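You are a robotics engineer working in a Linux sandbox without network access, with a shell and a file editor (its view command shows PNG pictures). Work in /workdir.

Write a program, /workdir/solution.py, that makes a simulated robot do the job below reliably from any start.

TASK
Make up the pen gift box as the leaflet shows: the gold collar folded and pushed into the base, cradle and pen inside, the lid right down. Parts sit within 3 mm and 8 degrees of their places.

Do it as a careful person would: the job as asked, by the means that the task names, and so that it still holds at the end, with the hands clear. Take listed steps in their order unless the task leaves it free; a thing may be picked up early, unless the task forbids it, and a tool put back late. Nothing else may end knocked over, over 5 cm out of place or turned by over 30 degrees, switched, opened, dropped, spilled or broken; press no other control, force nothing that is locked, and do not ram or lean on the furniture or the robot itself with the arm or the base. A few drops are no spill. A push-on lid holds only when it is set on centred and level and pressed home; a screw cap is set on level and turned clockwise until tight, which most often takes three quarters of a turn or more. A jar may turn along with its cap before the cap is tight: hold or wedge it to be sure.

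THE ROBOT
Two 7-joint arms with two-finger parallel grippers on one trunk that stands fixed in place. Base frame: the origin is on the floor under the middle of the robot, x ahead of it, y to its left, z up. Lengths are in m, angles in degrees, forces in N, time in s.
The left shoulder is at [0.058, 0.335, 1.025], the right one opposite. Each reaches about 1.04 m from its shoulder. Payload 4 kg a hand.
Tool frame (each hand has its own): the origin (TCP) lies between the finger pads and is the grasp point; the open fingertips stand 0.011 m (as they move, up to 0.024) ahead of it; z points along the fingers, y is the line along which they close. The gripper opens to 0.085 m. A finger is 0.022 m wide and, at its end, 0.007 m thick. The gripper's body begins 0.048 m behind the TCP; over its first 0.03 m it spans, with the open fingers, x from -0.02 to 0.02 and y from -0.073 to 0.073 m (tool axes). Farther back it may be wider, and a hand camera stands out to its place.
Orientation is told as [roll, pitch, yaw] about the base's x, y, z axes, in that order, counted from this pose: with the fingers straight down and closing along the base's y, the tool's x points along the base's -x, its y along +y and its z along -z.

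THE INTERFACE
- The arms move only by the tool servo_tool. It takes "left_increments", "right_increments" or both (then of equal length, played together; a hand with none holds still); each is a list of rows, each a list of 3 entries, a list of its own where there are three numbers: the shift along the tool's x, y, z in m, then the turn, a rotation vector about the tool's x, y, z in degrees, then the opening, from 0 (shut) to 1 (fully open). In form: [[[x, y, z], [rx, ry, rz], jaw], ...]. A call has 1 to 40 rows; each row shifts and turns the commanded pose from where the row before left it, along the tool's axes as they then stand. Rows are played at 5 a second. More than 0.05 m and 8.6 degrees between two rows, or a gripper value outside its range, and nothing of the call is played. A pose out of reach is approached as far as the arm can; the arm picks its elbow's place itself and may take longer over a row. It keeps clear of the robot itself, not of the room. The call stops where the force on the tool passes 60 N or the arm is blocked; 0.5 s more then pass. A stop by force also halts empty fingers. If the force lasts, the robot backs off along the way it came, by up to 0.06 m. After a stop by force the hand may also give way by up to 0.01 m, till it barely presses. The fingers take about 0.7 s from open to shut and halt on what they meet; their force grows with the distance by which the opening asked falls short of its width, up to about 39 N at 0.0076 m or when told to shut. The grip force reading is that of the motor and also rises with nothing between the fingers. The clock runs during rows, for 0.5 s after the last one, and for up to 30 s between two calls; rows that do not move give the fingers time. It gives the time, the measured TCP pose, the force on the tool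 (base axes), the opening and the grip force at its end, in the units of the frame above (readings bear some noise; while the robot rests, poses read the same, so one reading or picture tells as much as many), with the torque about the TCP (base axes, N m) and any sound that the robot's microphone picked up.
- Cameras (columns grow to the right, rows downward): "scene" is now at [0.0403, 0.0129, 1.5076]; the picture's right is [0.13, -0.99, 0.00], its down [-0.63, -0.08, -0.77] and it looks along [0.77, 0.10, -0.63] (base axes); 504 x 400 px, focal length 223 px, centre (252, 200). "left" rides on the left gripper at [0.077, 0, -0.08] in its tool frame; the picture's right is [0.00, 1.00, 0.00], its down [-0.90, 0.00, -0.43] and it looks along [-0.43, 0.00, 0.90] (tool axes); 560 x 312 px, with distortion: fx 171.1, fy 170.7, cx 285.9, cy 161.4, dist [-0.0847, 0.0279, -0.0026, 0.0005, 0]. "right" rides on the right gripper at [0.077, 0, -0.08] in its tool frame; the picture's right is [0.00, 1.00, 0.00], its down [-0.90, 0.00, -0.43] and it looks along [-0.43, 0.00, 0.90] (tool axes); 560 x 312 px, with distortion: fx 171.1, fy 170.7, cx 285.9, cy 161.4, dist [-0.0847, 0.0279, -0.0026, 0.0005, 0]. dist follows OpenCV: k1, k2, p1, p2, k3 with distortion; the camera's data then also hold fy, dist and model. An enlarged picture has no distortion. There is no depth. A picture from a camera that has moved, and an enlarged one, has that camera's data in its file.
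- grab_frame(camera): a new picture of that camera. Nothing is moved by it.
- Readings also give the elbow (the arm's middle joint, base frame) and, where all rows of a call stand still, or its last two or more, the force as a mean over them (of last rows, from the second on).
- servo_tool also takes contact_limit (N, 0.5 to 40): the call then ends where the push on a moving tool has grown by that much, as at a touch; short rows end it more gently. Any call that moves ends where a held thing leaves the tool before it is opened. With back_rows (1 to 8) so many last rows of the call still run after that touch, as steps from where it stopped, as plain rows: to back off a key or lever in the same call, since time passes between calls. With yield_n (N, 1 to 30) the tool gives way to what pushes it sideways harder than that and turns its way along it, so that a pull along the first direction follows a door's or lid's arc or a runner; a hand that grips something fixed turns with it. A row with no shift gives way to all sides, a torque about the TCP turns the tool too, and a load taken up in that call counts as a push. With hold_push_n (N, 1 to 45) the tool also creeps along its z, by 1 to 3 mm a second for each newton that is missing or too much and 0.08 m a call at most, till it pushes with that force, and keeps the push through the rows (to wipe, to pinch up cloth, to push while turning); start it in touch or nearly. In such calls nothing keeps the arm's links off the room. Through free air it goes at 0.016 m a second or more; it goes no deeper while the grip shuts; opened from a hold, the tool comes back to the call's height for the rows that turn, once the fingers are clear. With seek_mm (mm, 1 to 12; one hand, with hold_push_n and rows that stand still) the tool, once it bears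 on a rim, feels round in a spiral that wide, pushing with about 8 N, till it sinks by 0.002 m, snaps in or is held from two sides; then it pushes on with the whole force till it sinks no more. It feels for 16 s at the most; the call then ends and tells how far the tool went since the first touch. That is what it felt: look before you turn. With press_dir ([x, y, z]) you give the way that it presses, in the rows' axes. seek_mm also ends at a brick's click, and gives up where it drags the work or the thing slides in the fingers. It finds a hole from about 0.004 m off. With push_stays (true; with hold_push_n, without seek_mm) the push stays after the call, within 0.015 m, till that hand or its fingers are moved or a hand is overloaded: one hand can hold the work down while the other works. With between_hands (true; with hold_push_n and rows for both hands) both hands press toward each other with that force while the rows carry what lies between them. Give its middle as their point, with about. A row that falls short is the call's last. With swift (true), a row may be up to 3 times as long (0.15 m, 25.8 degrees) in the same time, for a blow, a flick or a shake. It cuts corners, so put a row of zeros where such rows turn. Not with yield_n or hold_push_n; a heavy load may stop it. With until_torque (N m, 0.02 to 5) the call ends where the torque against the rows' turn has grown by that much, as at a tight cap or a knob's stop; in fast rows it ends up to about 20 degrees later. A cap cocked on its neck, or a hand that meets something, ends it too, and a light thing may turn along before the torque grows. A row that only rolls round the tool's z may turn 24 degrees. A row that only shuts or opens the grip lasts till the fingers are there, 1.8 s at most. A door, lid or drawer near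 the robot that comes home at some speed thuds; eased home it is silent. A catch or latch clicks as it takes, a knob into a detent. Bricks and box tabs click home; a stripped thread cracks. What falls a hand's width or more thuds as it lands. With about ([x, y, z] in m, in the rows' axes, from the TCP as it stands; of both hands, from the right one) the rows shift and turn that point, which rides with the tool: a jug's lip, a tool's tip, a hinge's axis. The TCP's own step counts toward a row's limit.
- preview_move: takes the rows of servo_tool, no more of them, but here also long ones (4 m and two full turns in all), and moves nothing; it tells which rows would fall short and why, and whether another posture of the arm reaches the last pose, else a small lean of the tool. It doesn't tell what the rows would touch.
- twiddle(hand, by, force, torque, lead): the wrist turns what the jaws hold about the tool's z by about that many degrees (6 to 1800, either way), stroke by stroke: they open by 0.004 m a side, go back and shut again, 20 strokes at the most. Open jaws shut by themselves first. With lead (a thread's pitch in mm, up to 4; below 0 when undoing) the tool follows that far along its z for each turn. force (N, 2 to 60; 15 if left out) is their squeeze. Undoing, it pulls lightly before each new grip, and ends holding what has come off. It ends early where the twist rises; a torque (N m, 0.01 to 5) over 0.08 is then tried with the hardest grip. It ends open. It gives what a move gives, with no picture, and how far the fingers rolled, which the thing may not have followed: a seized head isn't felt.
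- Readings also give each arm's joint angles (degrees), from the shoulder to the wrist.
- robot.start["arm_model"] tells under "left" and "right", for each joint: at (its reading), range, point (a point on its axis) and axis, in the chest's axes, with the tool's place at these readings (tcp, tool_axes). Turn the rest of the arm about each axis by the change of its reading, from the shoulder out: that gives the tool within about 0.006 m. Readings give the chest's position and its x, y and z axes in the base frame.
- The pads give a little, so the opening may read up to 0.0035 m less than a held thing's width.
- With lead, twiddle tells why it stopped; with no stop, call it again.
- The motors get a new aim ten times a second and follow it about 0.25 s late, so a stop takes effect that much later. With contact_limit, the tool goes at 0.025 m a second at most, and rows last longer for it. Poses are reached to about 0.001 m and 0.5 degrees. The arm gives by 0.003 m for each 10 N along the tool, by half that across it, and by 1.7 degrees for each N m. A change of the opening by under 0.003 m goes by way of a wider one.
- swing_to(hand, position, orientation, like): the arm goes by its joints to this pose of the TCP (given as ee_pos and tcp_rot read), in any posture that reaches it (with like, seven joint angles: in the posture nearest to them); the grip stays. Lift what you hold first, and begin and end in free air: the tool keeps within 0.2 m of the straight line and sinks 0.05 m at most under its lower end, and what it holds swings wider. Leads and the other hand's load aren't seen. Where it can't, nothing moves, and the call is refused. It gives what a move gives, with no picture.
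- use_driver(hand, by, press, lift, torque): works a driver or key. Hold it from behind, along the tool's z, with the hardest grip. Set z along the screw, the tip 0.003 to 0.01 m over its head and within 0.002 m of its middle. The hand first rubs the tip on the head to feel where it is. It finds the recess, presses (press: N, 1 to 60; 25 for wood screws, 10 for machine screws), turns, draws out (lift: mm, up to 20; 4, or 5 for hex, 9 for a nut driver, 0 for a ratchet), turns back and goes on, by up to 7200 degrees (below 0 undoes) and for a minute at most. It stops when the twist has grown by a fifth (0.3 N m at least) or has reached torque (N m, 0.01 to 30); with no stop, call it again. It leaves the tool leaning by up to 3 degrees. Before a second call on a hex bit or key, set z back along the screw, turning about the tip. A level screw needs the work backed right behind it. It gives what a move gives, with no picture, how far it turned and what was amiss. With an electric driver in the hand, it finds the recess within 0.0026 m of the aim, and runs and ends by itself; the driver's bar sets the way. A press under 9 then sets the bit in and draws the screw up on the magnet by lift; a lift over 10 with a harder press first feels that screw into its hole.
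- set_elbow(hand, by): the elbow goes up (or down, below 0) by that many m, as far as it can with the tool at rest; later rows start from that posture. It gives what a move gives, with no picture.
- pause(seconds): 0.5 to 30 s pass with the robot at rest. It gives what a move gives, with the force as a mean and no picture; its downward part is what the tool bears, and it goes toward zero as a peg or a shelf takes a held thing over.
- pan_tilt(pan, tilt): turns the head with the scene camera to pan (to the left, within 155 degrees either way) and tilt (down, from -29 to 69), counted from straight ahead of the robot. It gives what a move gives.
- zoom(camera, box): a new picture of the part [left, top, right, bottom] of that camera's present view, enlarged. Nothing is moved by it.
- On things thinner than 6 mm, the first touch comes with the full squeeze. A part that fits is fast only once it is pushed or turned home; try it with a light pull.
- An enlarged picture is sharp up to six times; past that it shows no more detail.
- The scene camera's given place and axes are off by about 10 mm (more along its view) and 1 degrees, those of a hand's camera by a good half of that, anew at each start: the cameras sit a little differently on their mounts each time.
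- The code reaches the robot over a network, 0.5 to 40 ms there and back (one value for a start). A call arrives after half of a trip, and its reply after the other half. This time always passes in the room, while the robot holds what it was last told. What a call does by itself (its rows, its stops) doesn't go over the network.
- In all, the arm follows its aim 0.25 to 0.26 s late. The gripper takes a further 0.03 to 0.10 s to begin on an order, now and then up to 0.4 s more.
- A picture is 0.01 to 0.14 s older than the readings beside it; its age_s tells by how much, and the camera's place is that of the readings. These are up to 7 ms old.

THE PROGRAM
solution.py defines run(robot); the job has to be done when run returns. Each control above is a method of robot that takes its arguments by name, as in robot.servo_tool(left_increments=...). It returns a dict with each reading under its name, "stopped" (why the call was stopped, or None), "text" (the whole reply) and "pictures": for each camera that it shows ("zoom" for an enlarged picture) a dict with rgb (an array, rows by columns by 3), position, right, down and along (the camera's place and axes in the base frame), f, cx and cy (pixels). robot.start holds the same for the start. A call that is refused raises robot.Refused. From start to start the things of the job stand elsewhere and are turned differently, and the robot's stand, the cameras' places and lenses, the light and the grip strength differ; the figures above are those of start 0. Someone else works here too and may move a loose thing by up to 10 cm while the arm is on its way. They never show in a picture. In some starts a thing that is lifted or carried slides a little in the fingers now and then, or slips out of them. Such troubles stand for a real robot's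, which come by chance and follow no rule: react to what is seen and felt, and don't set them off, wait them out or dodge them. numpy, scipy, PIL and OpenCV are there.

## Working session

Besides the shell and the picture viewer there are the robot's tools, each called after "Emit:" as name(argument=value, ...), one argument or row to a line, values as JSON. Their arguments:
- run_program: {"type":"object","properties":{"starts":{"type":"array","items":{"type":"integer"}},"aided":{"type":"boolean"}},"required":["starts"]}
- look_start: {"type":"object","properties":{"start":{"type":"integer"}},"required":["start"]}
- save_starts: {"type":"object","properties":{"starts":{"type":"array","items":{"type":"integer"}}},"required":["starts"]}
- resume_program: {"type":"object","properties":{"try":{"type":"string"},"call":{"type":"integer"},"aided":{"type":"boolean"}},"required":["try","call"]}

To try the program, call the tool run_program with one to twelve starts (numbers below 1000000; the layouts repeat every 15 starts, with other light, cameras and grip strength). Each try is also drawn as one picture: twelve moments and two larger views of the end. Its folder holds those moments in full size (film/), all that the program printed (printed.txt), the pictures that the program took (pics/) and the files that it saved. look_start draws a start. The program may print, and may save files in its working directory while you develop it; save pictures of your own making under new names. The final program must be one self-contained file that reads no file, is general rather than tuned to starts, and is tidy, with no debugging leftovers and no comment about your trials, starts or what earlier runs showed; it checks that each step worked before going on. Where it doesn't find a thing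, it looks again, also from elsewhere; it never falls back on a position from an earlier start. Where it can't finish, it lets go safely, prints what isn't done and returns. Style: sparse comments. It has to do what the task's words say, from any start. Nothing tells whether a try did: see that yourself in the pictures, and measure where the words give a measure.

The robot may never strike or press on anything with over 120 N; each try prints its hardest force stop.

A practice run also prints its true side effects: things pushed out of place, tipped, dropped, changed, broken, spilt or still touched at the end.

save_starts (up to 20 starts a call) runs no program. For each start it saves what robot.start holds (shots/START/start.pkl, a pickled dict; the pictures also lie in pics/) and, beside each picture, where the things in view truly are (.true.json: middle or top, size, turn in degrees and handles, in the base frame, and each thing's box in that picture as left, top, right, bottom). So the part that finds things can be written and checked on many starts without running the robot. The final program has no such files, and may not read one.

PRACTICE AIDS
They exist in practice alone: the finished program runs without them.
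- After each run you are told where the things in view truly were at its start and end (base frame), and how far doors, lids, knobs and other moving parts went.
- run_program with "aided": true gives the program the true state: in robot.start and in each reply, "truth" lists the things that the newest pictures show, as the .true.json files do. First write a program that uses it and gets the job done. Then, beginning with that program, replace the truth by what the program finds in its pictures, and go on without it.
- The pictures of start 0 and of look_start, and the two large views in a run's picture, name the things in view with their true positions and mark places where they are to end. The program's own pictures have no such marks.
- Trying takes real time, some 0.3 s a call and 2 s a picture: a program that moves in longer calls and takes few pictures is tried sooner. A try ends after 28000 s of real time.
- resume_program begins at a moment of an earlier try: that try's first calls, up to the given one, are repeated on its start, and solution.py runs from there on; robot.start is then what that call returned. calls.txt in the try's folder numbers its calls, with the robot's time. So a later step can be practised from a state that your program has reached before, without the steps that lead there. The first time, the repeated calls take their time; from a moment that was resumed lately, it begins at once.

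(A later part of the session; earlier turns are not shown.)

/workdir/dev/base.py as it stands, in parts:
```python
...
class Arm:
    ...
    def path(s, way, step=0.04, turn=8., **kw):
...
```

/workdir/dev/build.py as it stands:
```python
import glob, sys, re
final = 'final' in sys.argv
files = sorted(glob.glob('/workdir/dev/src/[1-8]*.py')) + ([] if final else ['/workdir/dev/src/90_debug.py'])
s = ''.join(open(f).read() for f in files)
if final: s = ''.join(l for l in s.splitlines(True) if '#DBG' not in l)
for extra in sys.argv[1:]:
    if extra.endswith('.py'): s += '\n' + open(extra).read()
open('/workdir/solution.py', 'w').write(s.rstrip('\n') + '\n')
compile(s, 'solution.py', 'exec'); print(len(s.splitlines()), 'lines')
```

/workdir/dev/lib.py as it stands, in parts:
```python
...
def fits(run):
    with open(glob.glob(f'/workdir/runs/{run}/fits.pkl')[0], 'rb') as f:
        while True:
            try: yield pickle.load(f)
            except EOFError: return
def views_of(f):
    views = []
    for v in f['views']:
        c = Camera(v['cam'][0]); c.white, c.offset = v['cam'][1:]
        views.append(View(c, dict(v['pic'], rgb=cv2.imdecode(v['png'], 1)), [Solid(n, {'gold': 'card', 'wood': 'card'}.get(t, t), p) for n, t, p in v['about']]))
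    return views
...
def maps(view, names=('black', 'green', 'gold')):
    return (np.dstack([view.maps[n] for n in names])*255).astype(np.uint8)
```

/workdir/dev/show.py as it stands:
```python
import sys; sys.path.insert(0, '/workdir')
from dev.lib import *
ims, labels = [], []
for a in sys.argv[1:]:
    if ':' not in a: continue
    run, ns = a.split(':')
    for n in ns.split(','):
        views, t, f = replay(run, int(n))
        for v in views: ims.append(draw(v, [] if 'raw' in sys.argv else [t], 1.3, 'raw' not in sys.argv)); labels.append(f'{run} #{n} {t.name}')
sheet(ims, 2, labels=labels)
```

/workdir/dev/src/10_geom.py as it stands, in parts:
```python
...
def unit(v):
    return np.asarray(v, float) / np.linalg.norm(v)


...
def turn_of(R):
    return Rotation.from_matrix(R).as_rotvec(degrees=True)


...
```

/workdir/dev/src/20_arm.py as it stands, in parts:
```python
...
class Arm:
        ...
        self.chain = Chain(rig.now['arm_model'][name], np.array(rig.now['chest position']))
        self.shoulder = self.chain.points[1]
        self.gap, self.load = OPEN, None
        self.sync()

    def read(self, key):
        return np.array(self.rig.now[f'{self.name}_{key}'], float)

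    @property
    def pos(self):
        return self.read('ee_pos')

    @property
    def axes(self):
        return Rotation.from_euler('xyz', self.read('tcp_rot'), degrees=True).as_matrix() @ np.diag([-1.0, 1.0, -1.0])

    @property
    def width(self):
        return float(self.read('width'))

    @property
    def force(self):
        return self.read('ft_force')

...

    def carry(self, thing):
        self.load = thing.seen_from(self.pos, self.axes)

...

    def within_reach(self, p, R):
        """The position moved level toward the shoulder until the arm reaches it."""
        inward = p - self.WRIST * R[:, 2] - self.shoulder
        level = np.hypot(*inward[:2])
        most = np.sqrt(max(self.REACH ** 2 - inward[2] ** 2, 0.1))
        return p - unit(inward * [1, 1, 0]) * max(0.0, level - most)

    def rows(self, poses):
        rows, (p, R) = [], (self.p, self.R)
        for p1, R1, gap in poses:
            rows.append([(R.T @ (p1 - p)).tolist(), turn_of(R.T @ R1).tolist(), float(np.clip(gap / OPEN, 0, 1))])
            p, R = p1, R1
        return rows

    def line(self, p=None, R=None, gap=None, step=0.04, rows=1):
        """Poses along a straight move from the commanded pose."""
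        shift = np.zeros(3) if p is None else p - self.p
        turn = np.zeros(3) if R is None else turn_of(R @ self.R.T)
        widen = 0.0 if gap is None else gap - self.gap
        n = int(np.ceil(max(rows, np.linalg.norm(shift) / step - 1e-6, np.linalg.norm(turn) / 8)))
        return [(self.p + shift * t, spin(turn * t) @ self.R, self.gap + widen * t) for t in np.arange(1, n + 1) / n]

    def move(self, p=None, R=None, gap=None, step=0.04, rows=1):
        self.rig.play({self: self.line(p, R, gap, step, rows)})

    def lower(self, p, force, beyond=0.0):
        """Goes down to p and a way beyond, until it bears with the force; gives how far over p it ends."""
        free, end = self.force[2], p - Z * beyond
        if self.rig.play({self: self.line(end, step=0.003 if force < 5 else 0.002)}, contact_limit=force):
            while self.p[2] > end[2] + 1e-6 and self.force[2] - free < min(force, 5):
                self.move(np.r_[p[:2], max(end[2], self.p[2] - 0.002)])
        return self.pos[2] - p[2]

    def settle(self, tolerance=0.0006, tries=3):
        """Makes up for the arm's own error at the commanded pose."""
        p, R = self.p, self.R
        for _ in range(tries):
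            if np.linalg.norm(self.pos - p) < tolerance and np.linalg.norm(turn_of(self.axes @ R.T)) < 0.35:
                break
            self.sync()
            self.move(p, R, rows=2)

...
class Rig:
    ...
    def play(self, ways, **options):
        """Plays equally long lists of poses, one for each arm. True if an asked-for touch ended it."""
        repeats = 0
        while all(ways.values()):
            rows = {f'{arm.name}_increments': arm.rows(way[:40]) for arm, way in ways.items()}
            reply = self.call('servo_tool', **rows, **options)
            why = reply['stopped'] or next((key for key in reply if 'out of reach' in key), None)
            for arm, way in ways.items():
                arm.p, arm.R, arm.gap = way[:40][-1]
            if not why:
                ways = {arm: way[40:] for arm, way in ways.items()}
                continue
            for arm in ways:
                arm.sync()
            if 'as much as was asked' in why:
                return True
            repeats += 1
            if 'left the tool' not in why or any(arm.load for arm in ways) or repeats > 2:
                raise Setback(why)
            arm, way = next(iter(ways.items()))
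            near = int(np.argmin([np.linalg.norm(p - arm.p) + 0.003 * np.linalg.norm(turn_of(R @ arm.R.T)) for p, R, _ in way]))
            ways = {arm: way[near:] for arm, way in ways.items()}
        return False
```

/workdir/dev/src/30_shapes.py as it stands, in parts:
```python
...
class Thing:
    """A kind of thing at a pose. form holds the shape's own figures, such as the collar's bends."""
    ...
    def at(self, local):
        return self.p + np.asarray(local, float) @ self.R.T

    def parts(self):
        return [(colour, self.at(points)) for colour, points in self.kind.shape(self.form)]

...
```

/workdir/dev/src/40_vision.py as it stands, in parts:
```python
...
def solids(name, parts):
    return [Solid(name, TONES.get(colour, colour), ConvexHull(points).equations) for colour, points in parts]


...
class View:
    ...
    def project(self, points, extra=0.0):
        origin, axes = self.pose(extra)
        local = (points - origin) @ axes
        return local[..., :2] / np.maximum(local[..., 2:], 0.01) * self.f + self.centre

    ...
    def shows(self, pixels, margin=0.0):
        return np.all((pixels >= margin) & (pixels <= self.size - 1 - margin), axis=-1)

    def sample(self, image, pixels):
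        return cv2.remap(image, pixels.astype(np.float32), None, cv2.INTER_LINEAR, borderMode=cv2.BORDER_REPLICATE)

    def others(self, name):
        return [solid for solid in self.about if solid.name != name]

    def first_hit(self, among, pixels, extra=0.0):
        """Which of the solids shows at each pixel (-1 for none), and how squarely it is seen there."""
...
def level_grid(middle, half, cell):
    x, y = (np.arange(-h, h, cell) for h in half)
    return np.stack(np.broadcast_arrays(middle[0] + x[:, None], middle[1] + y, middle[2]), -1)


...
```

View /workdir/start0/pics/000_scene.png

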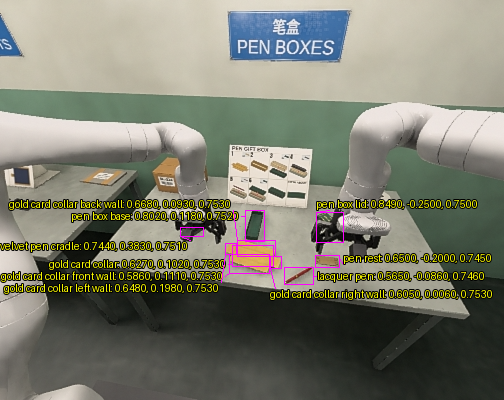

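```bash
cd /workdir; sed -n 146,157p runs/023_start1/calls.txt | cut -c1-260; grep -h "pressed" runs/02[0-3]*/log.txt | cut -c1-200; ls dev; ls dev/*.py | head -40
```

```text
146 217.2 s servo_tool
147 221.2 s servo_tool
148 223.4 s swing_to
149 225.1 s servo_tool
150 226.2 s pause
151 226.2 s zoom
152 227.8 s servo_tool
153 230.8 s servo_tool
154 231.6 s servo_tool
155 233.2 s servo_tool
156 234.6 s servo_tool
157 238.0 s servo_tool
[153 236s] pressed 0.0004 [-1.3 -0.2  3.8] 0.076 [0.07 1.03 0.4 ] [-0.1  -0.3  -0.13] base[0.566, -0.241, 0.752] y90.0 t0
[146 226s] pressed 0.0008 [-1.   0.2  5.1] 0.0759 [0.27 0.26 0.8 ] [-0.1  -0.2   0.48] base[0.576, -0.089, 0.752] y90.0 t0
[146 217s] pressed -0.0001 [-1.6 -0.2  3.8] 0.0756 [ 1.32  0.2  -0.08] [-0.1   0.03  0.32] base[0.609, -0.088, 0.752] y75.0 t0
[158 230s] pressed 0.0008 [-1.1  1.3  4. ] 0.0756 [-0.47  0.2   0.8 ] [ 0.    0.1  -0.01] base[0.582, 0.076, 0.752] y90.0 t0
[173 247s] pressed -0.0007 [-7.6 -2.4 20.4] 0.0793 [ 0.57  1.39 -0.73] base[0.575, -0.089, 0.752] y90.0 t0
[192 284s] pressed -0.0014 [-5.8 -0.6 18.1] 0.0779 [-0.23  1.38 -1.44] base[0.619, -0.299, 0.752] y90.0 t0
[154 232s] pressed 0.0175 [-0.9 -0.1  6.6] 0.0763 [ 0.29  0.02 17.49] base[0.577, -0.09, 0.752] y90.0 t0
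[162 242s] pressed -0.0004 [-2.4 -0.6  9. ] 0.0762 [-1.44 -0.42 -0.44] base[0.62, -0.3, 0.752] y90.0 t0
[166 241s] pressed -0.0008 [-0.7  0.6  8.1] 0.0769 [ 1.15  0.3  -0.81] base[0.575, -0.044, 0.752] y-105.0 t0
[161 250s] pressed 0.0 [-1.8  0.6  7.4] 0.0761 [-0.34 -0.27  0.03] base[0.583, 0.285, 0.752] y75.0 t0
[148 245s] pressed -0.0009 [-2.4 -0.6  6. ] 0.0765 [ 0.27  0.65 -0.88] base[0.584, -0.241, 0.752] y-90.0 t0
base.py
build.py
collect.py
data.py
e1.py
e2.py
e3.py
e4.py
e5.py
e6.py
e7.py
e8.py
e9.py
kin.py
layouts.py
lib.py
model.py
refit.py
show.py
src
src_v1
sum.py
t1.py
t2.py
t3.py
t4.py
x1.py
x2.py
dev/base.py
dev/build.py
dev/collect.py
dev/data.py
dev/e1.py
dev/e2.py
dev/e3.py
dev/e4.py
dev/e5.py
dev/e6.py
dev/e7.py
dev/e8.py
dev/e9.py
dev/kin.py
dev/layouts.py
dev/lib.py
dev/model.py
dev/refit.py
dev/show.py
dev/sum.py
dev/t1.py
dev/t2.py
dev/t3.py
dev/t4.py
dev/x1.py
dev/x2.py
```

```bash
cd /workdir; python3 dev/show.py 023_start1:25 023_start3:25 raw; grep -n "" runs/023_start3/log.txt | sed -n 34,50p | cut -c1-220
```

```text
34:[102 141s] #24 collar held right [599.1  -0.6 884. ] tilt [0.3 0.2] [-0.6  2.4 -4.  -0. ] m [1.] err [ 0.1  0.4 -0.2] yaw 0.1 walls {'r': -4, 'f': 0, 'l': 0, 'b': 0} t0
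35:[109 150s] pinch left 0.0012 [0.3 0.  0. ] [ 0.5 -0.1 -0.6]
36:[114 159s] #25 collar held right [599.   -0.2 884.9] tilt [0.5 0.3] [-0.3 54.4 -4.7 -0. ] m [1.] err [-0.   0.8  0.6] yaw 0.0 walls {'r': -4, 'f': 53, 'l': -1, 'b': 0} t1
37:[121 169s] pinch left 0.0015 [ 1.4 -0.5  0.2] [-0.9 -0.1 -0.4]
38:[126 178s] #26 collar held right [599.1   0.1 884.9] tilt [ 0.7 -0.6] [54.7 55.1 -4.5 -0. ] m [0.98] err [0.1 1.1 1.6] yaw 0.1 walls {'r': -4, 'f': 53, 'l': -1, 'b': 53} t1
39:[132 186s] pinch left 0.0017 [-0.3 -0.7 -0.1] [1.2 1.  0. ]
40:[136 189s] #27 collar held right [599.   -0.3 879.5] tilt [-3.4 -0.6] [53.5 54.6 -2.2  3.5] m [0.99] err [0.  0.7 1.2] yaw 0.1 walls {'r': -1, 'f': 53, 'l': -5, 'b': 53} t4
41:[143 203s] pinch right 0.0015 [ 0.5 -0.3  0. ] [0.3 0.  0.7]
42:[146 215s] swept [-0.9  5.1 -1.6] [ 1.2 -4.4  0.4]
43:[150 217s] #28 collar held right [592.   56.7 825.4] tilt [ 1.2 -0.3] [52.7 52.9 58.6 60.6] m [0.96 0.93] err [-0.  -0.2  0.2] yaw -0.2 walls {'r': 59, 'f': 53, 'l': 60, 'b': 53} t1
44:[151 217s] #29 base  right [593.1  60.  740. ] tilt [-0.  0.]  m 0 err [0.1 0.  0. ] yaw -0.0
45:[152 217s] #30 base  right [595.3  59.2 740.1] tilt [-0.  0.]  m 0 err [ 2.3 -0.8  0.1] yaw -1.3
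46:[152 217s] #31 base  right [525.9  20.5 740.1] tilt [-0.  0.]  m [0.53] err [-67.1 -39.5   0.1] yaw 88.5
47:[153 223s] NOTE right hand out of reach, approached as far as the arm can row 20 (row 20: joint 4, 6 at its end (1 is at the shoulder); short by 0.003 m and 4.0 degrees) _run_code>collar_step>fold_collar>carry_tray
48:[153 223s] SETBACK right hand out of reach, approached as far as the arm can at work:1412 > collar_step:1277 > fold_collar:1231 > carry_tray:1210 > play:282
49:[154 230s] SLIDE gold card collar [ -0.4 -69.5  76.4] -> [ -1.  -65.3  82.6] tilt 7 z 0.817 w 0.0015 _run_code>recover>let_go>move
50:[156 232s] SLIDE gold card collar [ -0.9 -65.3  82.5] -> [ -1.  -37.3 106.5] tilt 32 z 0.782 w 0.0015 _run_code>recover>let_go>move
```

```bash
cd /workdir; cat > dev/x3.py <<'EOF'
def run(robot):
    print([k for k in robot.start])
    def T(r, n): return next((o for o in r.get('truth') or [] if o['name'] == n), None)
    def step(dz, n=1):
        r = robot.servo_tool(right_increments=[[[0, 0, dz/n], [0, 0, 0], 0.076/0.085]]*n + [[[0,0,0],[0,0,0],0.076/0.085]])
        b, c = T(r, 'pen box base'), T(r, 'gold card collar')
        print(np.round(np.array(r['right_ee_pos'])*1e3, 1), r['right_ft_force'], r['right_torque'], r['right_width'], b and b['centre'], c and (c['centre'], c.get('tilt')), {o['name'].split()[3][0]: round(o['now']) for o in r.get('truth') or [] if 'wall' in o['name']}, r['stopped'])
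        return r
    r = step(0.0)
    for i in range(30):
        r = step(0.002)
        if r['right_ft_force'][2] > 45: break
EOF
python3 dev/build.py dev/x3.py
```

```text
1517 lines
```

Emit:
resume_program(
  try="023_start1",
  call=152,
  aided=true,
)

```text
start 1: the program ran to its end; ended at 259 s after 31 calls; force stops 0; side effects: pb collar is still touched; picture: runs/024_start1/film.png
truly, at the start (base frame, m): pen box base middle [0.817, 0.106, 0.752], turned 122.0 degrees; gold card collar middle [0.658, 0.16, 0.753], turned -80.0 degrees; velvet pen cradle middle [0.771, 0.315, 0.751], turned -175.0 degrees; lacquer pen middle [0.764, -0.237, 0.746], turned -12.0 degrees; pen box lid middle [0.715, -0.032, 0.75], turned 177.0 degrees; pen rest middle [0.65, -0.2, 0.745], turned -90.0 degrees; gold card collar left wall middle [0.641, 0.258, 0.753], turned to -0.0 degrees (shut 90.0, open 0.0); gold card collar front wall middle [0.617, 0.153, 0.753], turned to -0.0 degrees (shut 90.0, open 0.0); gold card collar back wall middle [0.699, 0.168, 0.753], turned to -0.0 degrees (shut 90.0, open 0.0); gold card collar right wall middle [0.675, 0.063, 0.753], turned to -0.0 degrees (shut 90.0, open 0.0)
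truly, at the end (base frame, m): pen box base middle [0.577, -0.09, 0.752], turned 90.0 degrees; gold card collar middle [0.577, -0.089, 0.744], turned -90.0 degrees; velvet pen cradle middle [0.771, 0.315, 0.751], turned -175.0 degrees; lacquer pen middle [0.764, -0.237, 0.746], turned -12.0 degrees; pen box lid middle [0.715, -0.032, 0.75], turned 177.0 degrees; gold card collar front wall middle [0.551, -0.089, 0.76], turned to 88.4 degrees (shut 90.0, open 0.0); gold card collar back wall middle [0.603, -0.09, 0.76], turned to 87.5 degrees (shut 90.0, open 0.0); gold card collar left wall middle [0.577, -0.007, 0.76], turned to 88.8 degrees (shut 90.0, open 0.0); gold card collar right wall middle [0.576, -0.172, 0.76], turned to 87.8 degrees (shut 90.0, open 0.0); pen rest middle [0.65, -0.2, 0.745], turned -90.0 degrees; wooden block middle [0.658, 0.16, 0.746], turned -80.0 degrees
truly, parts that move: gold card collar left wall turns from 90 (shut) to 0 (open) degrees: -0 at the start, -3.8 to 100.3 on the way, 88.8 at the end; gold card collar front wall turns from 90 (shut) to 0 (open) degrees: -0 at the start, -0 to 88.7 on the way, 88.4 at the end; gold card collar back wall turns from 90 (shut) to 0 (open) degrees: -0 at the start, -0 to 87.5 on the way, 87.5 at the end; gold card collar right wall turns from 90 (shut) to 0 (open) degrees: -0 at the start, -4.6 to 87.9 on the way, 87.8 at the end
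, 6.5] [-0.03, 0.04, -0.02] 0.0759 [0.576, -0.09, 0.752] ([0.576, -0.09, 0.744], 0) {'f': 89, 'b': 87, 'l': 89, 'r': 88} None
[575.9 -89.3 758. ] [-3.6, -0.4, 9.6] [-0.15, 0.07, -0.02] 0.0768 [0.576, -0.09, 0.752] ([0.576, -0.09, 0.744], 0) {'f': 89, 'b': 87, 'l': 89, 'r': 88} None
[575.9 -89.  757.6] [-4.6, -2.2, 13.6] [-0.2, 0.05, -0.01] 0.0777 [0.576, -0.09, 0.752] ([0.576, -0.09, 0.744], 0) {'f': 89, 'b': 87, 'l': 89, 'r': 88} None
[576.1 -89.2 757.5] [-4.1, -0.9, 16.1] [-0.19, 0.05, -0.05] 0.0782 [0.576, -0.09, 0.752] ([0.576, -0.09, 0.744], 0) {'f': 89, 'b': 87, 'l': 89, 'r': 88} None
[576.1 -88.7 757.2] [-6.0, -2.3, 18.6] [-0.37, 0.08, 0.0] 0.0789 [0.576, -0.09, 0.752] ([0.576, -0.089, 0.744], 0) {'f': 89, 'b': 87, 'l': 89, 'r': 88} None
[576.1 -88.3 756.8] [-6.8, -1.6, 21.1] [-0.4, 0.11, 0.0] 0.0791 [0.576, -0.09, 0.752] ([0.576, -0.089, 0.744], 0) {'f': 89, 'b': 87, 'l': 89, 'r': 88} None
[576.1 -88.6 756.4] [-7.1, -2.6, 23.7] [-0.38, 0.14, 0.0] 0.08 [0.576, -0.09, 0.752] ([0.576, -0.089, 0.744], 0) {'f': 89, 'b': 87, 'l': 89, 'r': 88} None
[576.1 -89.1 756. ] [-9.3, -2.8, 28.3] [-0.39, 0.2, -0.27] 0.0806 [0.576, -0.09, 0.752] ([0.576, -0.089, 0.744], 0) {'f': 89, 'b': 87, 'l': 89, 'r': 88} None
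[576.1 -89.1 755.6] [-9.6, -4.3, 30.7] [-0.44, 0.2, -0.28] 0.0812 [0.576, -0.09, 0.752] ([0.576, -0.089, 0.744], 0) {'f': 89, 'b': 87, 'l': 89, 'r': 88} None
[576.1 -88.8 755.6] [-11.0, -4.2, 32.8] [-0.49, 0.22, -0.22] 0.082 [0.576, -0.09, 0.752] ([0.576, -0.089, 0.744], 0) {'f': 89, 'b': 87, 'l': 89, 'r': 88} None
[576.3 -88.6 755.6] [-10.7, -2.6, 35.3] [-0.41, 0.22, -0.33] 0.082 [0.577, -0.09, 0.752] ([0.576, -0.089, 0.744], 0) {'f': 89, 'b': 87, 'l': 89, 'r': 88} None
[576.3 -88.4 755.3] [-11.2, -4.3, 39.0] [-0.56, 0.24, -0.24] 0.0823 [0.577, -0.09, 0.752] ([0.576, -0.089, 0.744], 0) {'f': 88, 'b': 87, 'l': 89, 'r': 88} None
[576.4 -88.3 755. ] [-11.4, -4.7, 40.7] [-0.64, 0.22, -0.22] 0.0834 [0.577, -0.09, 0.752] ([0.576, -0.089, 0.744], 0) {'f': 88, 'b': 87, 'l': 89, 'r': 88} None
[576.5 -88.6 754.2] [-15.1, -4.0, 43.0] [-0.56, 0.24, -0.24] 0.0839 [0.577, -0.09, 0.752] ([0.577, -0.089, 0.744], 0) {'f': 88, 'b': 87, 'l': 89, 'r': 88} None
[576.5 -89.4 752.1] [-13.5, -5.3, 43.8] [-0.34, 0.22, -0.21] 0.0882 [0.577, -0.09, 0.752] ([0.577, -0.089, 0.744], 0) {'f': 88, 'b': 88, 'l': 89, 'r': 88} None
[576.6 -89.4 752.1] [-15.1, -5.7, 48.1] [-0.35, 0.27, -0.24] 0.0882 [0.577, -0.09, 0.752] ([0.577, -0.089, 0.744], 0) {'f': 88, 'b': 88, 'l': 89, 'r': 88} None
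```

```bash
cd /workdir; head -16 runs/024_start1/printed.txt | cut -c1-700; grep -n "pressed" -B3 runs/023_start1/joints.txt | head; sed -n '/^14[6-9]\|^15[0-6]/p' runs/023_start1/joints.txt | cut -c1-200
```

```text
['stopped', 'text', 'clock', 'left_ee_pos', 'left_tcp_rot', 'left_ft_force', 'left_torque', 'left_width', 'left_gripper_force', 'left_joint angles', 'left_elbow', 'right_ee_pos', 'right_tcp_rot', 'right_ft_force', 'right_torque', 'right_width', 'right_gripper_force', 'right_joint angles', 'right_elbow', "right joints allow a turn about the tool's z of", 'chest position', 'chest axes', 'head pan, tilt', 'truth', 'pictures', 'arm_model']
[575.  -89.5 784.5] [-0.7, 0.5, -0.1] [0.0, 0.0, -0.01] 0.0759 [0.575, -0.09, 0.752] ([0.576, -0.09, 0.763], 1) {'f': 53, 'b': 53, 'l': 55, 'r': 56} None
[575.1 -90.5 782.3] [-0.9, -0.3, 1.2] [0.02, 0.0, 0.0] 0.0759 [0.575, -0.09, 0.752] ([0.576, -0.09, 0.763], 1) {'f': 53, 'b': 53, 'r': 56, 'l': 55} None
[575.4 -90.3 780.4] [-0.1, -0.3, 0.2] [-0.02, 0.0, 0.03] 0.0759 [0.575, -0.09, 0.752] ([0.576, -0.09, 0.763], 1) {'f': 53, 'b': 53, 'r': 56, 'l': 55} None
[575.4 -90.3 778.1] [-0.5, 0.4, -0.4] [0.01, -0.02, -0.02] 0.0759 [0.575, -0.09, 0.752] ([0.576, -0.09, 0.763], 1) {'f': 53, 'b': 53, 'r': 56, 'l': 55} None
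[575.8 -90.1 777.4] [0.1, 0.1, 1.1] [0.05, -0.02, 0.05] 0.0765 [0.575, -0.09, 0.752] ([0.576, -0.09, 0.762], 1) {'b': 53, 'f': 53, 'r': 56, 'l': 55} None
[575.8 -89.9 776.9] [-2.0, -0.2, 4.2] [-0.01, -0.02, 0.04] 0.0768 [0.575, -0.09, 0.752] ([0.576, -0.09, 0.762], 1) {'b': 53, 'f': 53, 'r': 56, 'l': 55} None
[575.9 -89.8 776.5] [-2.4, -0.7, 5.8] [-0.08, -0.04, 0.01] 0.0768 [0.576, -0.09, 0.752] ([0.576, -0.09, 0.762], 1) {'b': 53, 'f': 53, 'l': 62, 'r': 57} None
[576.1 -89.8 775.8] [-2.9, -1.3, 9.7] [-0.06, 0.02, 0.0] 0.0777 [0.576, -0.09, 0.752] ([0.576, -0.09, 0.762], 1) {'b': 55, 'f': 54, 'l': 65, 'r': 61} None
[576.5 -89.2 774.9] [-3.7, -0.4, 10.5] [-0.19, 0.05, 0.01] 0.0778 [0.576, -0.09, 0.752] ([0.577, -0.09, 0.761], 1) {'b': 64, 'f': 61, 'l': 72, 'r': 65} None
[577.  -89.6 771.1] [-0.7, 0.9, 5.8] [0.01, -0.01, -0.02] 0.0766 [0.577, -0.09, 0.752] ([0.577, -0.089, 0.756], 0) {'b': 84, 'f': 81, 'l': 86, 'r': 83} None
[576.3 -89.8 765.4] [1.1, 0.5, 1.9] [0.02, -0.02, 0.05] 0.0755 [0.577, -0.09, 0.752] ([0.577, -0.09, 0.75], 0) {'f': 87, 'b': 86, 'r': 87, 'l': 88} None
[576.  -90.1 762.5] [0.7, 0.2, 1.8] [0.02, 0.0, 0.02] 0.0755 [0.576, -0.09, 0.752] ([0.576, -0.09, 0.747], 0) {'f': 88, 'b': 86, 'r': 87, 'l': 88} None
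[575.9 -89.6 760.6] [0.3, -0.1, 1.4] [0.0, 0.0, -0.02] 0.0755 [0.576, -0.09, 0.752] ([0.576, -0.089, 0.746], 0) {'f': 88, 'b': 87, 'r': 88, 'l': 89} None
[575.9 -89.8 758.8] [0.3, 0.2, 1.5] [0.03, -0.01, -0.04] 0.0755 [0.576, -0.09, 0.752] ([0.576, -0.09, 0.744], 0) {'f': 89, 'b': 87, 'r': 88, 'l': 89} None
[575.9 -89.8 758.7] [-0.1, 0.7, 4.3] [0.0, 0.0, -0.01] 0.0755 [0.576, -0.09, 0.752] ([0.576, -0.09, 0.744], 0) {'f': 89, 'b': 87, 'r': 88, 'l': 89} None
146 presser>park>rise>move                   L [ 22  44  13  85 -50  55  19] [578.  36. 860.] R [ -7  44  -4  91 -35  52  27] [ 576. -215.  838.]
147 press_collar>presser>park>travel         L [  1  20  35  94 -12  70  36] [449. 502. 999.] R [ -7  44  -4  91 -35  52  27] [ 576. -215.  838.]
148 press_collar>presser>park>unwind         L [-23  18   2  93  -1  68  25] [449. 502. 998.] R [ -7  44  -4  91 -35  52  27] [ 576. -215.  838.]
149 collar_step>press_collar>presser>travel  L [-23  18   2  93  -1  68  25] [449. 502. 998.] R [ 33  45  15  76 -12  61 -17] [575. -90. 860.]
150 press_collar>see_collar>picture>rest     L [-23  18   2  93  -1  68  25] [449. 502. 998.] R [ 33  45  15  76 -12  61 -17] [575. -90. 860.]
152 _run_code>collar_step>press_collar>move  L [-23  18   2  93  -1  68  25] [449. 502. 998.] R [ 33  51  15  79 -14  52 -15] [575. -90. 784.]
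153 _run_code>collar_step>press_collar>lower L [-23  18   2  93  -1  68  25] [449. 502. 998.] R [ 33  52  14  80 -14  50 -15] [576. -90. 776.]
154 collar_step>press_collar>lower>move      L [-23  18   2  93  -1  68  25] [449. 502. 998.] R [ 33  52  14  80 -14  50 -15] [576. -90. 776.]
155 _run_code>collar_step>press_collar>move  L [-23  18   2  93  -1  68  25] [449. 502. 998.] R [ 33  50  15  79 -14  52 -15] [574. -90. 786.]
156 collar_step>press_collar>rise>move       L [-23  18   2  93  -1  68  25] [449. 502. 998.] R [ 33  45  16  76 -12  61 -16] [576. -90. 859.]
```

```bash
cd /workdir; grep -h "packed\| box \|lid push\|cradle down\|pen down\|DONE lid" runs/023_start2/log.txt runs/023_start4/log.txt | cut -c1-210
cat > /tmp/a.py <<'EOF'
import sys; sys.path.insert(0, '/workdir')
from dev.lib import *
for run in ['023_start1','023_start2','023_start3','023_start4','023_start5','023_start6']:
    out = {}
    for f in fits(run):
        t = Thing(*f['thing'])
        if t.name in ('base','lid') and f['tag']=='' and np.abs(err(t,f)[:2]).max()<12:
            view = views_of(f)[-1]
            pixels = view.project(t.at(level_grid([0, 0, t.kind.height], (0.06, 0.012), 0.002))).reshape(-1, 2)
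            own = solids(t.name, t.parts())
            seen = view.shows(pixels) & (view.first_hit(own + view.others(t.name), pixels)[0] < len(own))
            if seen.mean()<0.5: continue
            rgb = view.sample(view.rgb, pixels[None, seen])[0]
            tone = np.log((rgb+4)/(view.camera.white+4))
            pr = ((tone[:,0]-tone[:,1] > -0.15) & (np.exp(tone.max(1))>0.4)).mean()
            out.setdefault((t.name, view.camera.name=='scene'), []).append('%.2f/%.2f' % (view.sample(view.maps['green'], pixels[None, seen]).mean(), pr))
    print(run, out)
EOF
python3 /tmp/a.py
```

```text
[167 246s] #24 box  right [ 619.7 -299.7  740.5] tilt [-0.  0.] [87.9 87.7 88.2 88.3  0.1] m [0.91] err [-0.3  0.3  0.5] yaw -0.3
[170 250s] #25 box  right [ 620.  -299.6  740.8] tilt [-0. -0.] [87.6 88.1 88.5 88.6  0.2] m [0.89 0.96] err [-0.   0.4  0.8] yaw -0.3
[175 257s] spot box [601.   15.  740.5] 90.0 score 0.0139
[178 264s] #30 box  right [ 619.7 -300.   740.9] tilt [-0. -0.] [87.6 88.1 88.3 88.5  0.2] m [0.95] err [-0.3  0.   0.9] yaw -0.3
[182 268s] #33 box  right [ 619.7 -300.   740.9] tilt [-0. -0.] [87.5 87.9 88.2 88.5  0.2] m [0.95 0.97] err [-0.3  0.   0.9] yaw -0.2
[182 268s] grip box 1.8896 gap 0.072 tilt 15.0 at [-3.31  0.   26.01] None
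[188 277s] grasp right box width 0.0579 force 28.2 [-0.2 -0.7 -0.4] [-0.53  0.38 -0.8 ]
[191 280s] #34 box held right [ 619.4 -298.6  799.8] tilt [-0.5  0.4] [87.5 87.9 88.2 88.5  0.2] m [0.88] err [ 0.5 -0.5 -0.2] yaw -0.4 t0
[194 284s] #35 box held right [599.5  17.  797.6] tilt [0.4 0. ] [87.5 87.9 88.2 88.5  0.2] m [0.9] err [ 0.5 -0.1 -0.4] yaw 0.2 t0
[205 297s] #36 box  right [601.3  15.6 740.6] tilt [-0.  0.] [87.4 87.8 88.1 88.4  0.3] m [0.95] err [ 0.3 -0.4  0.6] yaw 0.2
[208 300s] #37 box  right [601.4  15.7 740.7] tilt [-0. -0.] [87.2 88.  88.2 88.5  0.3] m [0.94 0.99] err [ 0.4 -0.3  0.7] yaw 0.2
[239 339s] cradle down [ 0.46 -0.22  1.  ] [-2.4 -0.4  5.5]
[245 347s] #43 box  left [602.5  15.5 740.7] tilt [-0. -0.] [87.  88.1 88.2 88.5  0.3] m [0.94] err [ 0.5 -0.5  0.7] yaw 0.0
[248 350s] #44 box  left [602.1  15.7 740.4] tilt [0. 0.] [87.7 87.5 88.1 88.3  0.2] m [0.96 0.98] err [ 0.1 -0.3  0.4] yaw -0.1
[248 350s] #45 cradle packed left [601.9  16.1 743.8] tilt [ 0.2 -0. ]  m [0.81 0.83] err [-0.1 -1.  -0.2] yaw -0.0
[289 393s] pen down [ 0.39 -0.46  3.05] [-0.3  0.1  5.2]
[295 401s] #55 box  right [601.3  15.5 740.4] tilt [0. 0.] [87.9 87.2 88.  88.3  0.2] m [0.97] err [-0.7 -0.5  0.4] yaw 0.1
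[298 404s] #56 box  right [601.4  15.7 740.7] tilt [0. 0.] [88.3 87.3 88.3 88.5  0.4] m [0.94 0.99] err [-0.6 -0.3  0.7] yaw 0.2
[298 404s] #57 cradle packed right [601.6  16.2 745. ] tilt [-0.  0.]  m [0.93 0.92] err [-0.4  0.2  1. ] yaw -0.7
[298 404s] #58 pen packed right [601.8  14.7 762.5] tilt [-0.1  0. ]  m [0.96 0.94] err [-0.2 -1.3  1.5] yaw -0.6
[307 420s] MOVED pen box lid [0.848, -0.008, 0.75] 45.0 -> [0.891, 0.033, 0.75] 45.0 tilt 0 hand 0.06 lid_step>fetch>approach>travel
[308 422s] MOVED pen box lid [0.891, 0.033, 0.75] 45.0 -> [0.907, 0.05, 0.75] 45.0 tilt 0 hand 0.09 approach>sight>picture>rest
[331 448s] #67 box  left [601.6  15.7 740.7] tilt [0. 0.] [88.2 87.1 88.4 88.6  0.4] m [0.98] err [-0.4 -0.3  0.7] yaw 0.2
[334 451s] #68 box  left [601.4  15.9 740.4] tilt [0. 0.] [88.4 86.8 88.2 88.3  0.3] m [0.96 0.99] err [-0.6 -0.1  0.4] yaw 0.1
[334 451s] #69 cradle packed left [601.9  16.1 743.8] tilt [-0.1  0. ]  m [0.89 0.92] err [-0.1  0.1 -0.2] yaw -0.7
[334 451s] #70 pen packed left [602.1  15.5 761. ] tilt [-0.  0.]  m [0.97 0.97] err [ 0.1 -0.5 -0. ] yaw -0.6
[353 474s] lid push [ 0.53  0.09 -0.15] [-0.6 -1.3  7.4] [-0.08  0.1   0.02]
[356 478s] DONE lid base[0.602, 0.017, 0.752] y90.0 t0 collar[0.602, 0.016, 0.744] y-90.0 t0 cradle[0.603, 0.017, 0.755] y91.0 t0 pen[0.603, 0.017, 0.767] y-89.0 t8 lid[0.602, 0.017, 0.774] y90.0 t0
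[44 72s] MOVED pen box base [0.816, 0.15, 0.752] -13.0 -> [0.832, 0.083, 0.752] -11.0 tilt 0 hand 0.06 collar_step>shift>approach>travel
[171 246s] #33 box  right [574.5 -44.5 740.9] tilt [-0.  0.] [87.6 87.6 88.2 88.1  0.1] m [0.99] err [ 0.5 -0.5  0.9] yaw 0.3
[174 250s] #34 box  right [574.7 -44.5 741. ] tilt [-0. -0.] [87.1 87.9 88.2 88.1  0.2] m [0.97 0.99] err [ 0.7 -0.5  1. ] yaw 0.3
[209 295s] cradle down [ 0.72 -0.33  5.62] [-0.3  0.7  4.5]
[226 312s] cradle down [0.81 0.07 1.47] [-1.1  0.4  6. ]
[232 320s] #46 box  left [575.5 -44.9 741. ] tilt [-0. -0.] [87.2 88.  88.3 88.1  0.1] m [0.87] err [0.5 0.1 1. ] yaw 0.5
[235 323s] #47 box  left [574.9 -44.6 740.5] tilt [-0.  0.] [88.1 87.2 87.9 87.6 -0. ] m [0.85 0.83] err [-0.1  0.4  0.5] yaw 0.6
[235 323s] #48 cradle packed left [575.9 -44.  744.7] tilt [-0.3 -0. ]  m [0.76 0.88] err [-0.1  0.1  0.7] yaw 0.5
[273 365s] pen down [0.35 0.27 3.27] [0.1 0.9 3.2]
[279 372s] #58 box  right [574.4 -45.6 740.5] tilt [-0.  0.] [87.9 86.9 88.  87.6 -0. ] m [0.94] err [0.4 0.4 0.5] yaw 0.1
[282 375s] #59 box  right [574.7 -45.6 740.7] tilt [-0.  0.] [87.6 87.2 88.1 87.7  0.1] m [0.93 0.98] err [0.7 0.4 0.7] yaw 0.1
[282 375s] #60 cradle packed right [575.3 -45.3 746.3] tilt [-0.3  0. ]  m [0.82 0.89] err [ 0.3 -0.2  2.3] yaw 0.2
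[282 375s] #61 pen packed right [575.4 -44.4 762.8] tilt [-0.  0.]  m [0.96 0.98] err [0.4 0.6 1.8] yaw 0.3
[319 420s] lid push [ 0.92  0.51 -0.52] [-1.8 -1.   6.1] [-0.05  0.14  0.  ]
[322 425s] DONE lid base[0.575, -0.045, 0.752] y-106.0 t0 collar[0.575, -0.045, 0.744] y-106.0 t0 cradle[0.576, -0.045, 0.755] y74.0 t0 pen[0.576, -0.045, 0.767] y74.0 t79 lid[0.575, -0.045, 0.774] y74.0 t0
023_start1 {('base', True): ['1.00/0.00'], ('lid', True): ['0.43/0.56'], ('base', False): ['1.00/0.00', '0.98/0.00', '1.00/0.00']}
023_start2 {('base', True): ['1.00/0.00'], ('lid', True): ['0.48/0.49', '0.48/0.50', '0.48/0.50', '0.47/0.49'], ('base', False): ['1.00/0.00', '1.00/0.00', '1.00/0.00'], ('lid', False): ['0.52/0.46', '0.63/0.30', '0.59/0.40', '0.62/0.36', '0.64/0.35']}
023_start3 {('base', True): ['1.00/0.00', '1.00/0.00'], ('lid', True): ['0.43/0.56', '0.42/0.56'], ('base', False): ['1.00/0.00', '1.00/0.00', '1.00/0.00', '1.00/0.00', '1.00/0.00', '0.78/0.12', '0.66/0.20']}
023_start4 {('base', True): ['1.00/0.00'], ('lid', True): ['0.49/0.47', '0.49/0.47', '0.49/0.47', '0.49/0.47'], ('base', False): ['1.00/0.00', '1.00/0.00', '1.00/0.00', '1.00/0.00', '1.00/0.00'], ('lid', False): ['0.52/0.46', '0.62/0.37', '0.61/0.37']}
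023_start5 {('base', True): ['1.00/0.00'], ('lid', True): ['0.36/0.58', '0.36/0.58'], ('base', False): ['1.00/0.00', '1.00/0.00', '1.00/0.00']}
023_start6 {('base', True): ['1.00/0.00'], ('lid', True): ['0.37/0.59', '0.37/0.59'], ('base', False): ['1.00/0.00', '1.00/0.00', '1.00/0.00']}
```

```bash
cd /workdir; cp -r dev/src dev/src_v2; python3 - <<'EOF'
import re
f='dev/src/20_arm.py'; s=open(f).read()
old=s[s.index("    def within_reach(self, p, R):"):s.index("    def rows(self, poses):")]
new='''    def within_reach(self, p, R):
        """The position moved level, toward or away from the shoulder, until the arm reaches it."""
        outward = p - self.WRIST * R[:, 2] - self.shoulder
        level = np.hypot(*outward[:2])
        least, most = (np.sqrt(max(span ** 2 - outward[2] ** 2, 0.01)) for span in (self.FOLDED, self.REACH))
        return p + unit(outward * [1, 1, 0]) * (np.clip(level, least, most) - level)

'''
s=s.replace(old,new)
old=s[s.index("    def lower(self, p, force"):s.index("    def settle(self")]
new='''    def lower(self, p, force, beyond=0.0):
        """Goes down to p and a way beyond, pushing with the force at most; gives how far over p it ends."""
        free, end = self.force[2], p - Z * beyond
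        if self.rig.play({self: self.line(end, step=0.003 if force < 5 else 0.002)}, contact_limit=force):
            while self.p[2] > end[2] + 1e-6 and self.force[2] - free < (force if self.pos[2] > p[2] + 0.0015 else min(force, 5)):
                self.move(np.r_[p[:2], max(end[2], self.p[2] - 0.002)])
        return self.pos[2] - p[2]

'''
s=s.replace(old,new)
s=s.replace('''    def carry(self, thing):''','''    @property
    def astray(self):
        return np.linalg.norm(self.pos - self.p) > 0.01 or np.linalg.norm(turn_of(self.axes @ self.R.T)) > 5

    def carry(self, thing):''')
s=s.replace('''            why = reply['stopped'] or next((key for key in reply if 'out of reach' in key), None)
            for arm, way in ways.items():
                arm.p, arm.R, arm.gap = way[:40][-1]
            if not why:
''','''            for arm, way in ways.items():
                arm.p, arm.R, arm.gap = way[:40][-1]
            why = reply['stopped'] or next((key for key in reply if 'out of reach' in key and any(arm.astray for arm in ways)), None)
            if not why:
''')
open(f,'w').write(s)
EOF
grep -n "out of reach" -r runs/023_start5/log.txt runs/023_start6/log.txt | cut -c1-260; cat dev/data.py | head -60
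```

```text
runs/023_start5/log.txt:43:[168 258s] NOTE left hand out of reach, approached as far as the arm can row 4 (row 4: joint 4 at its end (1 is at the shoulder); short by 0.004 m and 2.0 degrees) press_collar>measure_box>look_from>travel
runs/023_start5/log.txt:44:[168 258s] SETBACK left hand out of reach, approached as far as the arm can at work:1412 > collar_step:1278 > press_collar:1269 > measure_box:1290 > look_from:764 > travel:227 > play:282
runs/023_start6/log.txt:42:[154 252s] NOTE right hand out of reach, approached as far as the arm can row 4 (row 4: joint 4 at its end (1 is at the shoulder); short by 0.005 m and 2.0 degrees) press_collar>measure_box>look_from>travel
runs/023_start6/log.txt:43:[154 252s] SETBACK right hand out of reach, approached as far as the arm can at work:1412 > collar_step:1278 > press_collar:1269 > measure_box:1290 > look_from:764 > travel:227 > play:282
import pickle, glob, numpy as np, cv2
def load(run, s): return pickle.load(open(f'/workdir/runs/{run}_start{s}/data.pkl','rb'))
def sheet(ims, cols, out='/tmp/t.png', scale=1.0, labels=None):
    ims=[cv2.resize(np.ascontiguousarray(i[...,::-1]),None,fx=scale,fy=scale,interpolation=cv2.INTER_AREA if scale<1 else cv2.INTER_CUBIC) for i in ims]
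    h=max(i.shape[0] for i in ims); w=max(i.shape[1] for i in ims)
    rows=(len(ims)+cols-1)//cols; S=np.zeros((h*rows,w*cols,3),np.uint8)
    for k,i in enumerate(ims):
        if labels: cv2.putText(i,str(labels[k]),(3,14),0,0.5,(0,255,255),1)
        S[k//cols*h:k//cols*h+i.shape[0],k%cols*w:k%cols*w+i.shape[1]]=i
    cv2.imwrite(out,S)
```

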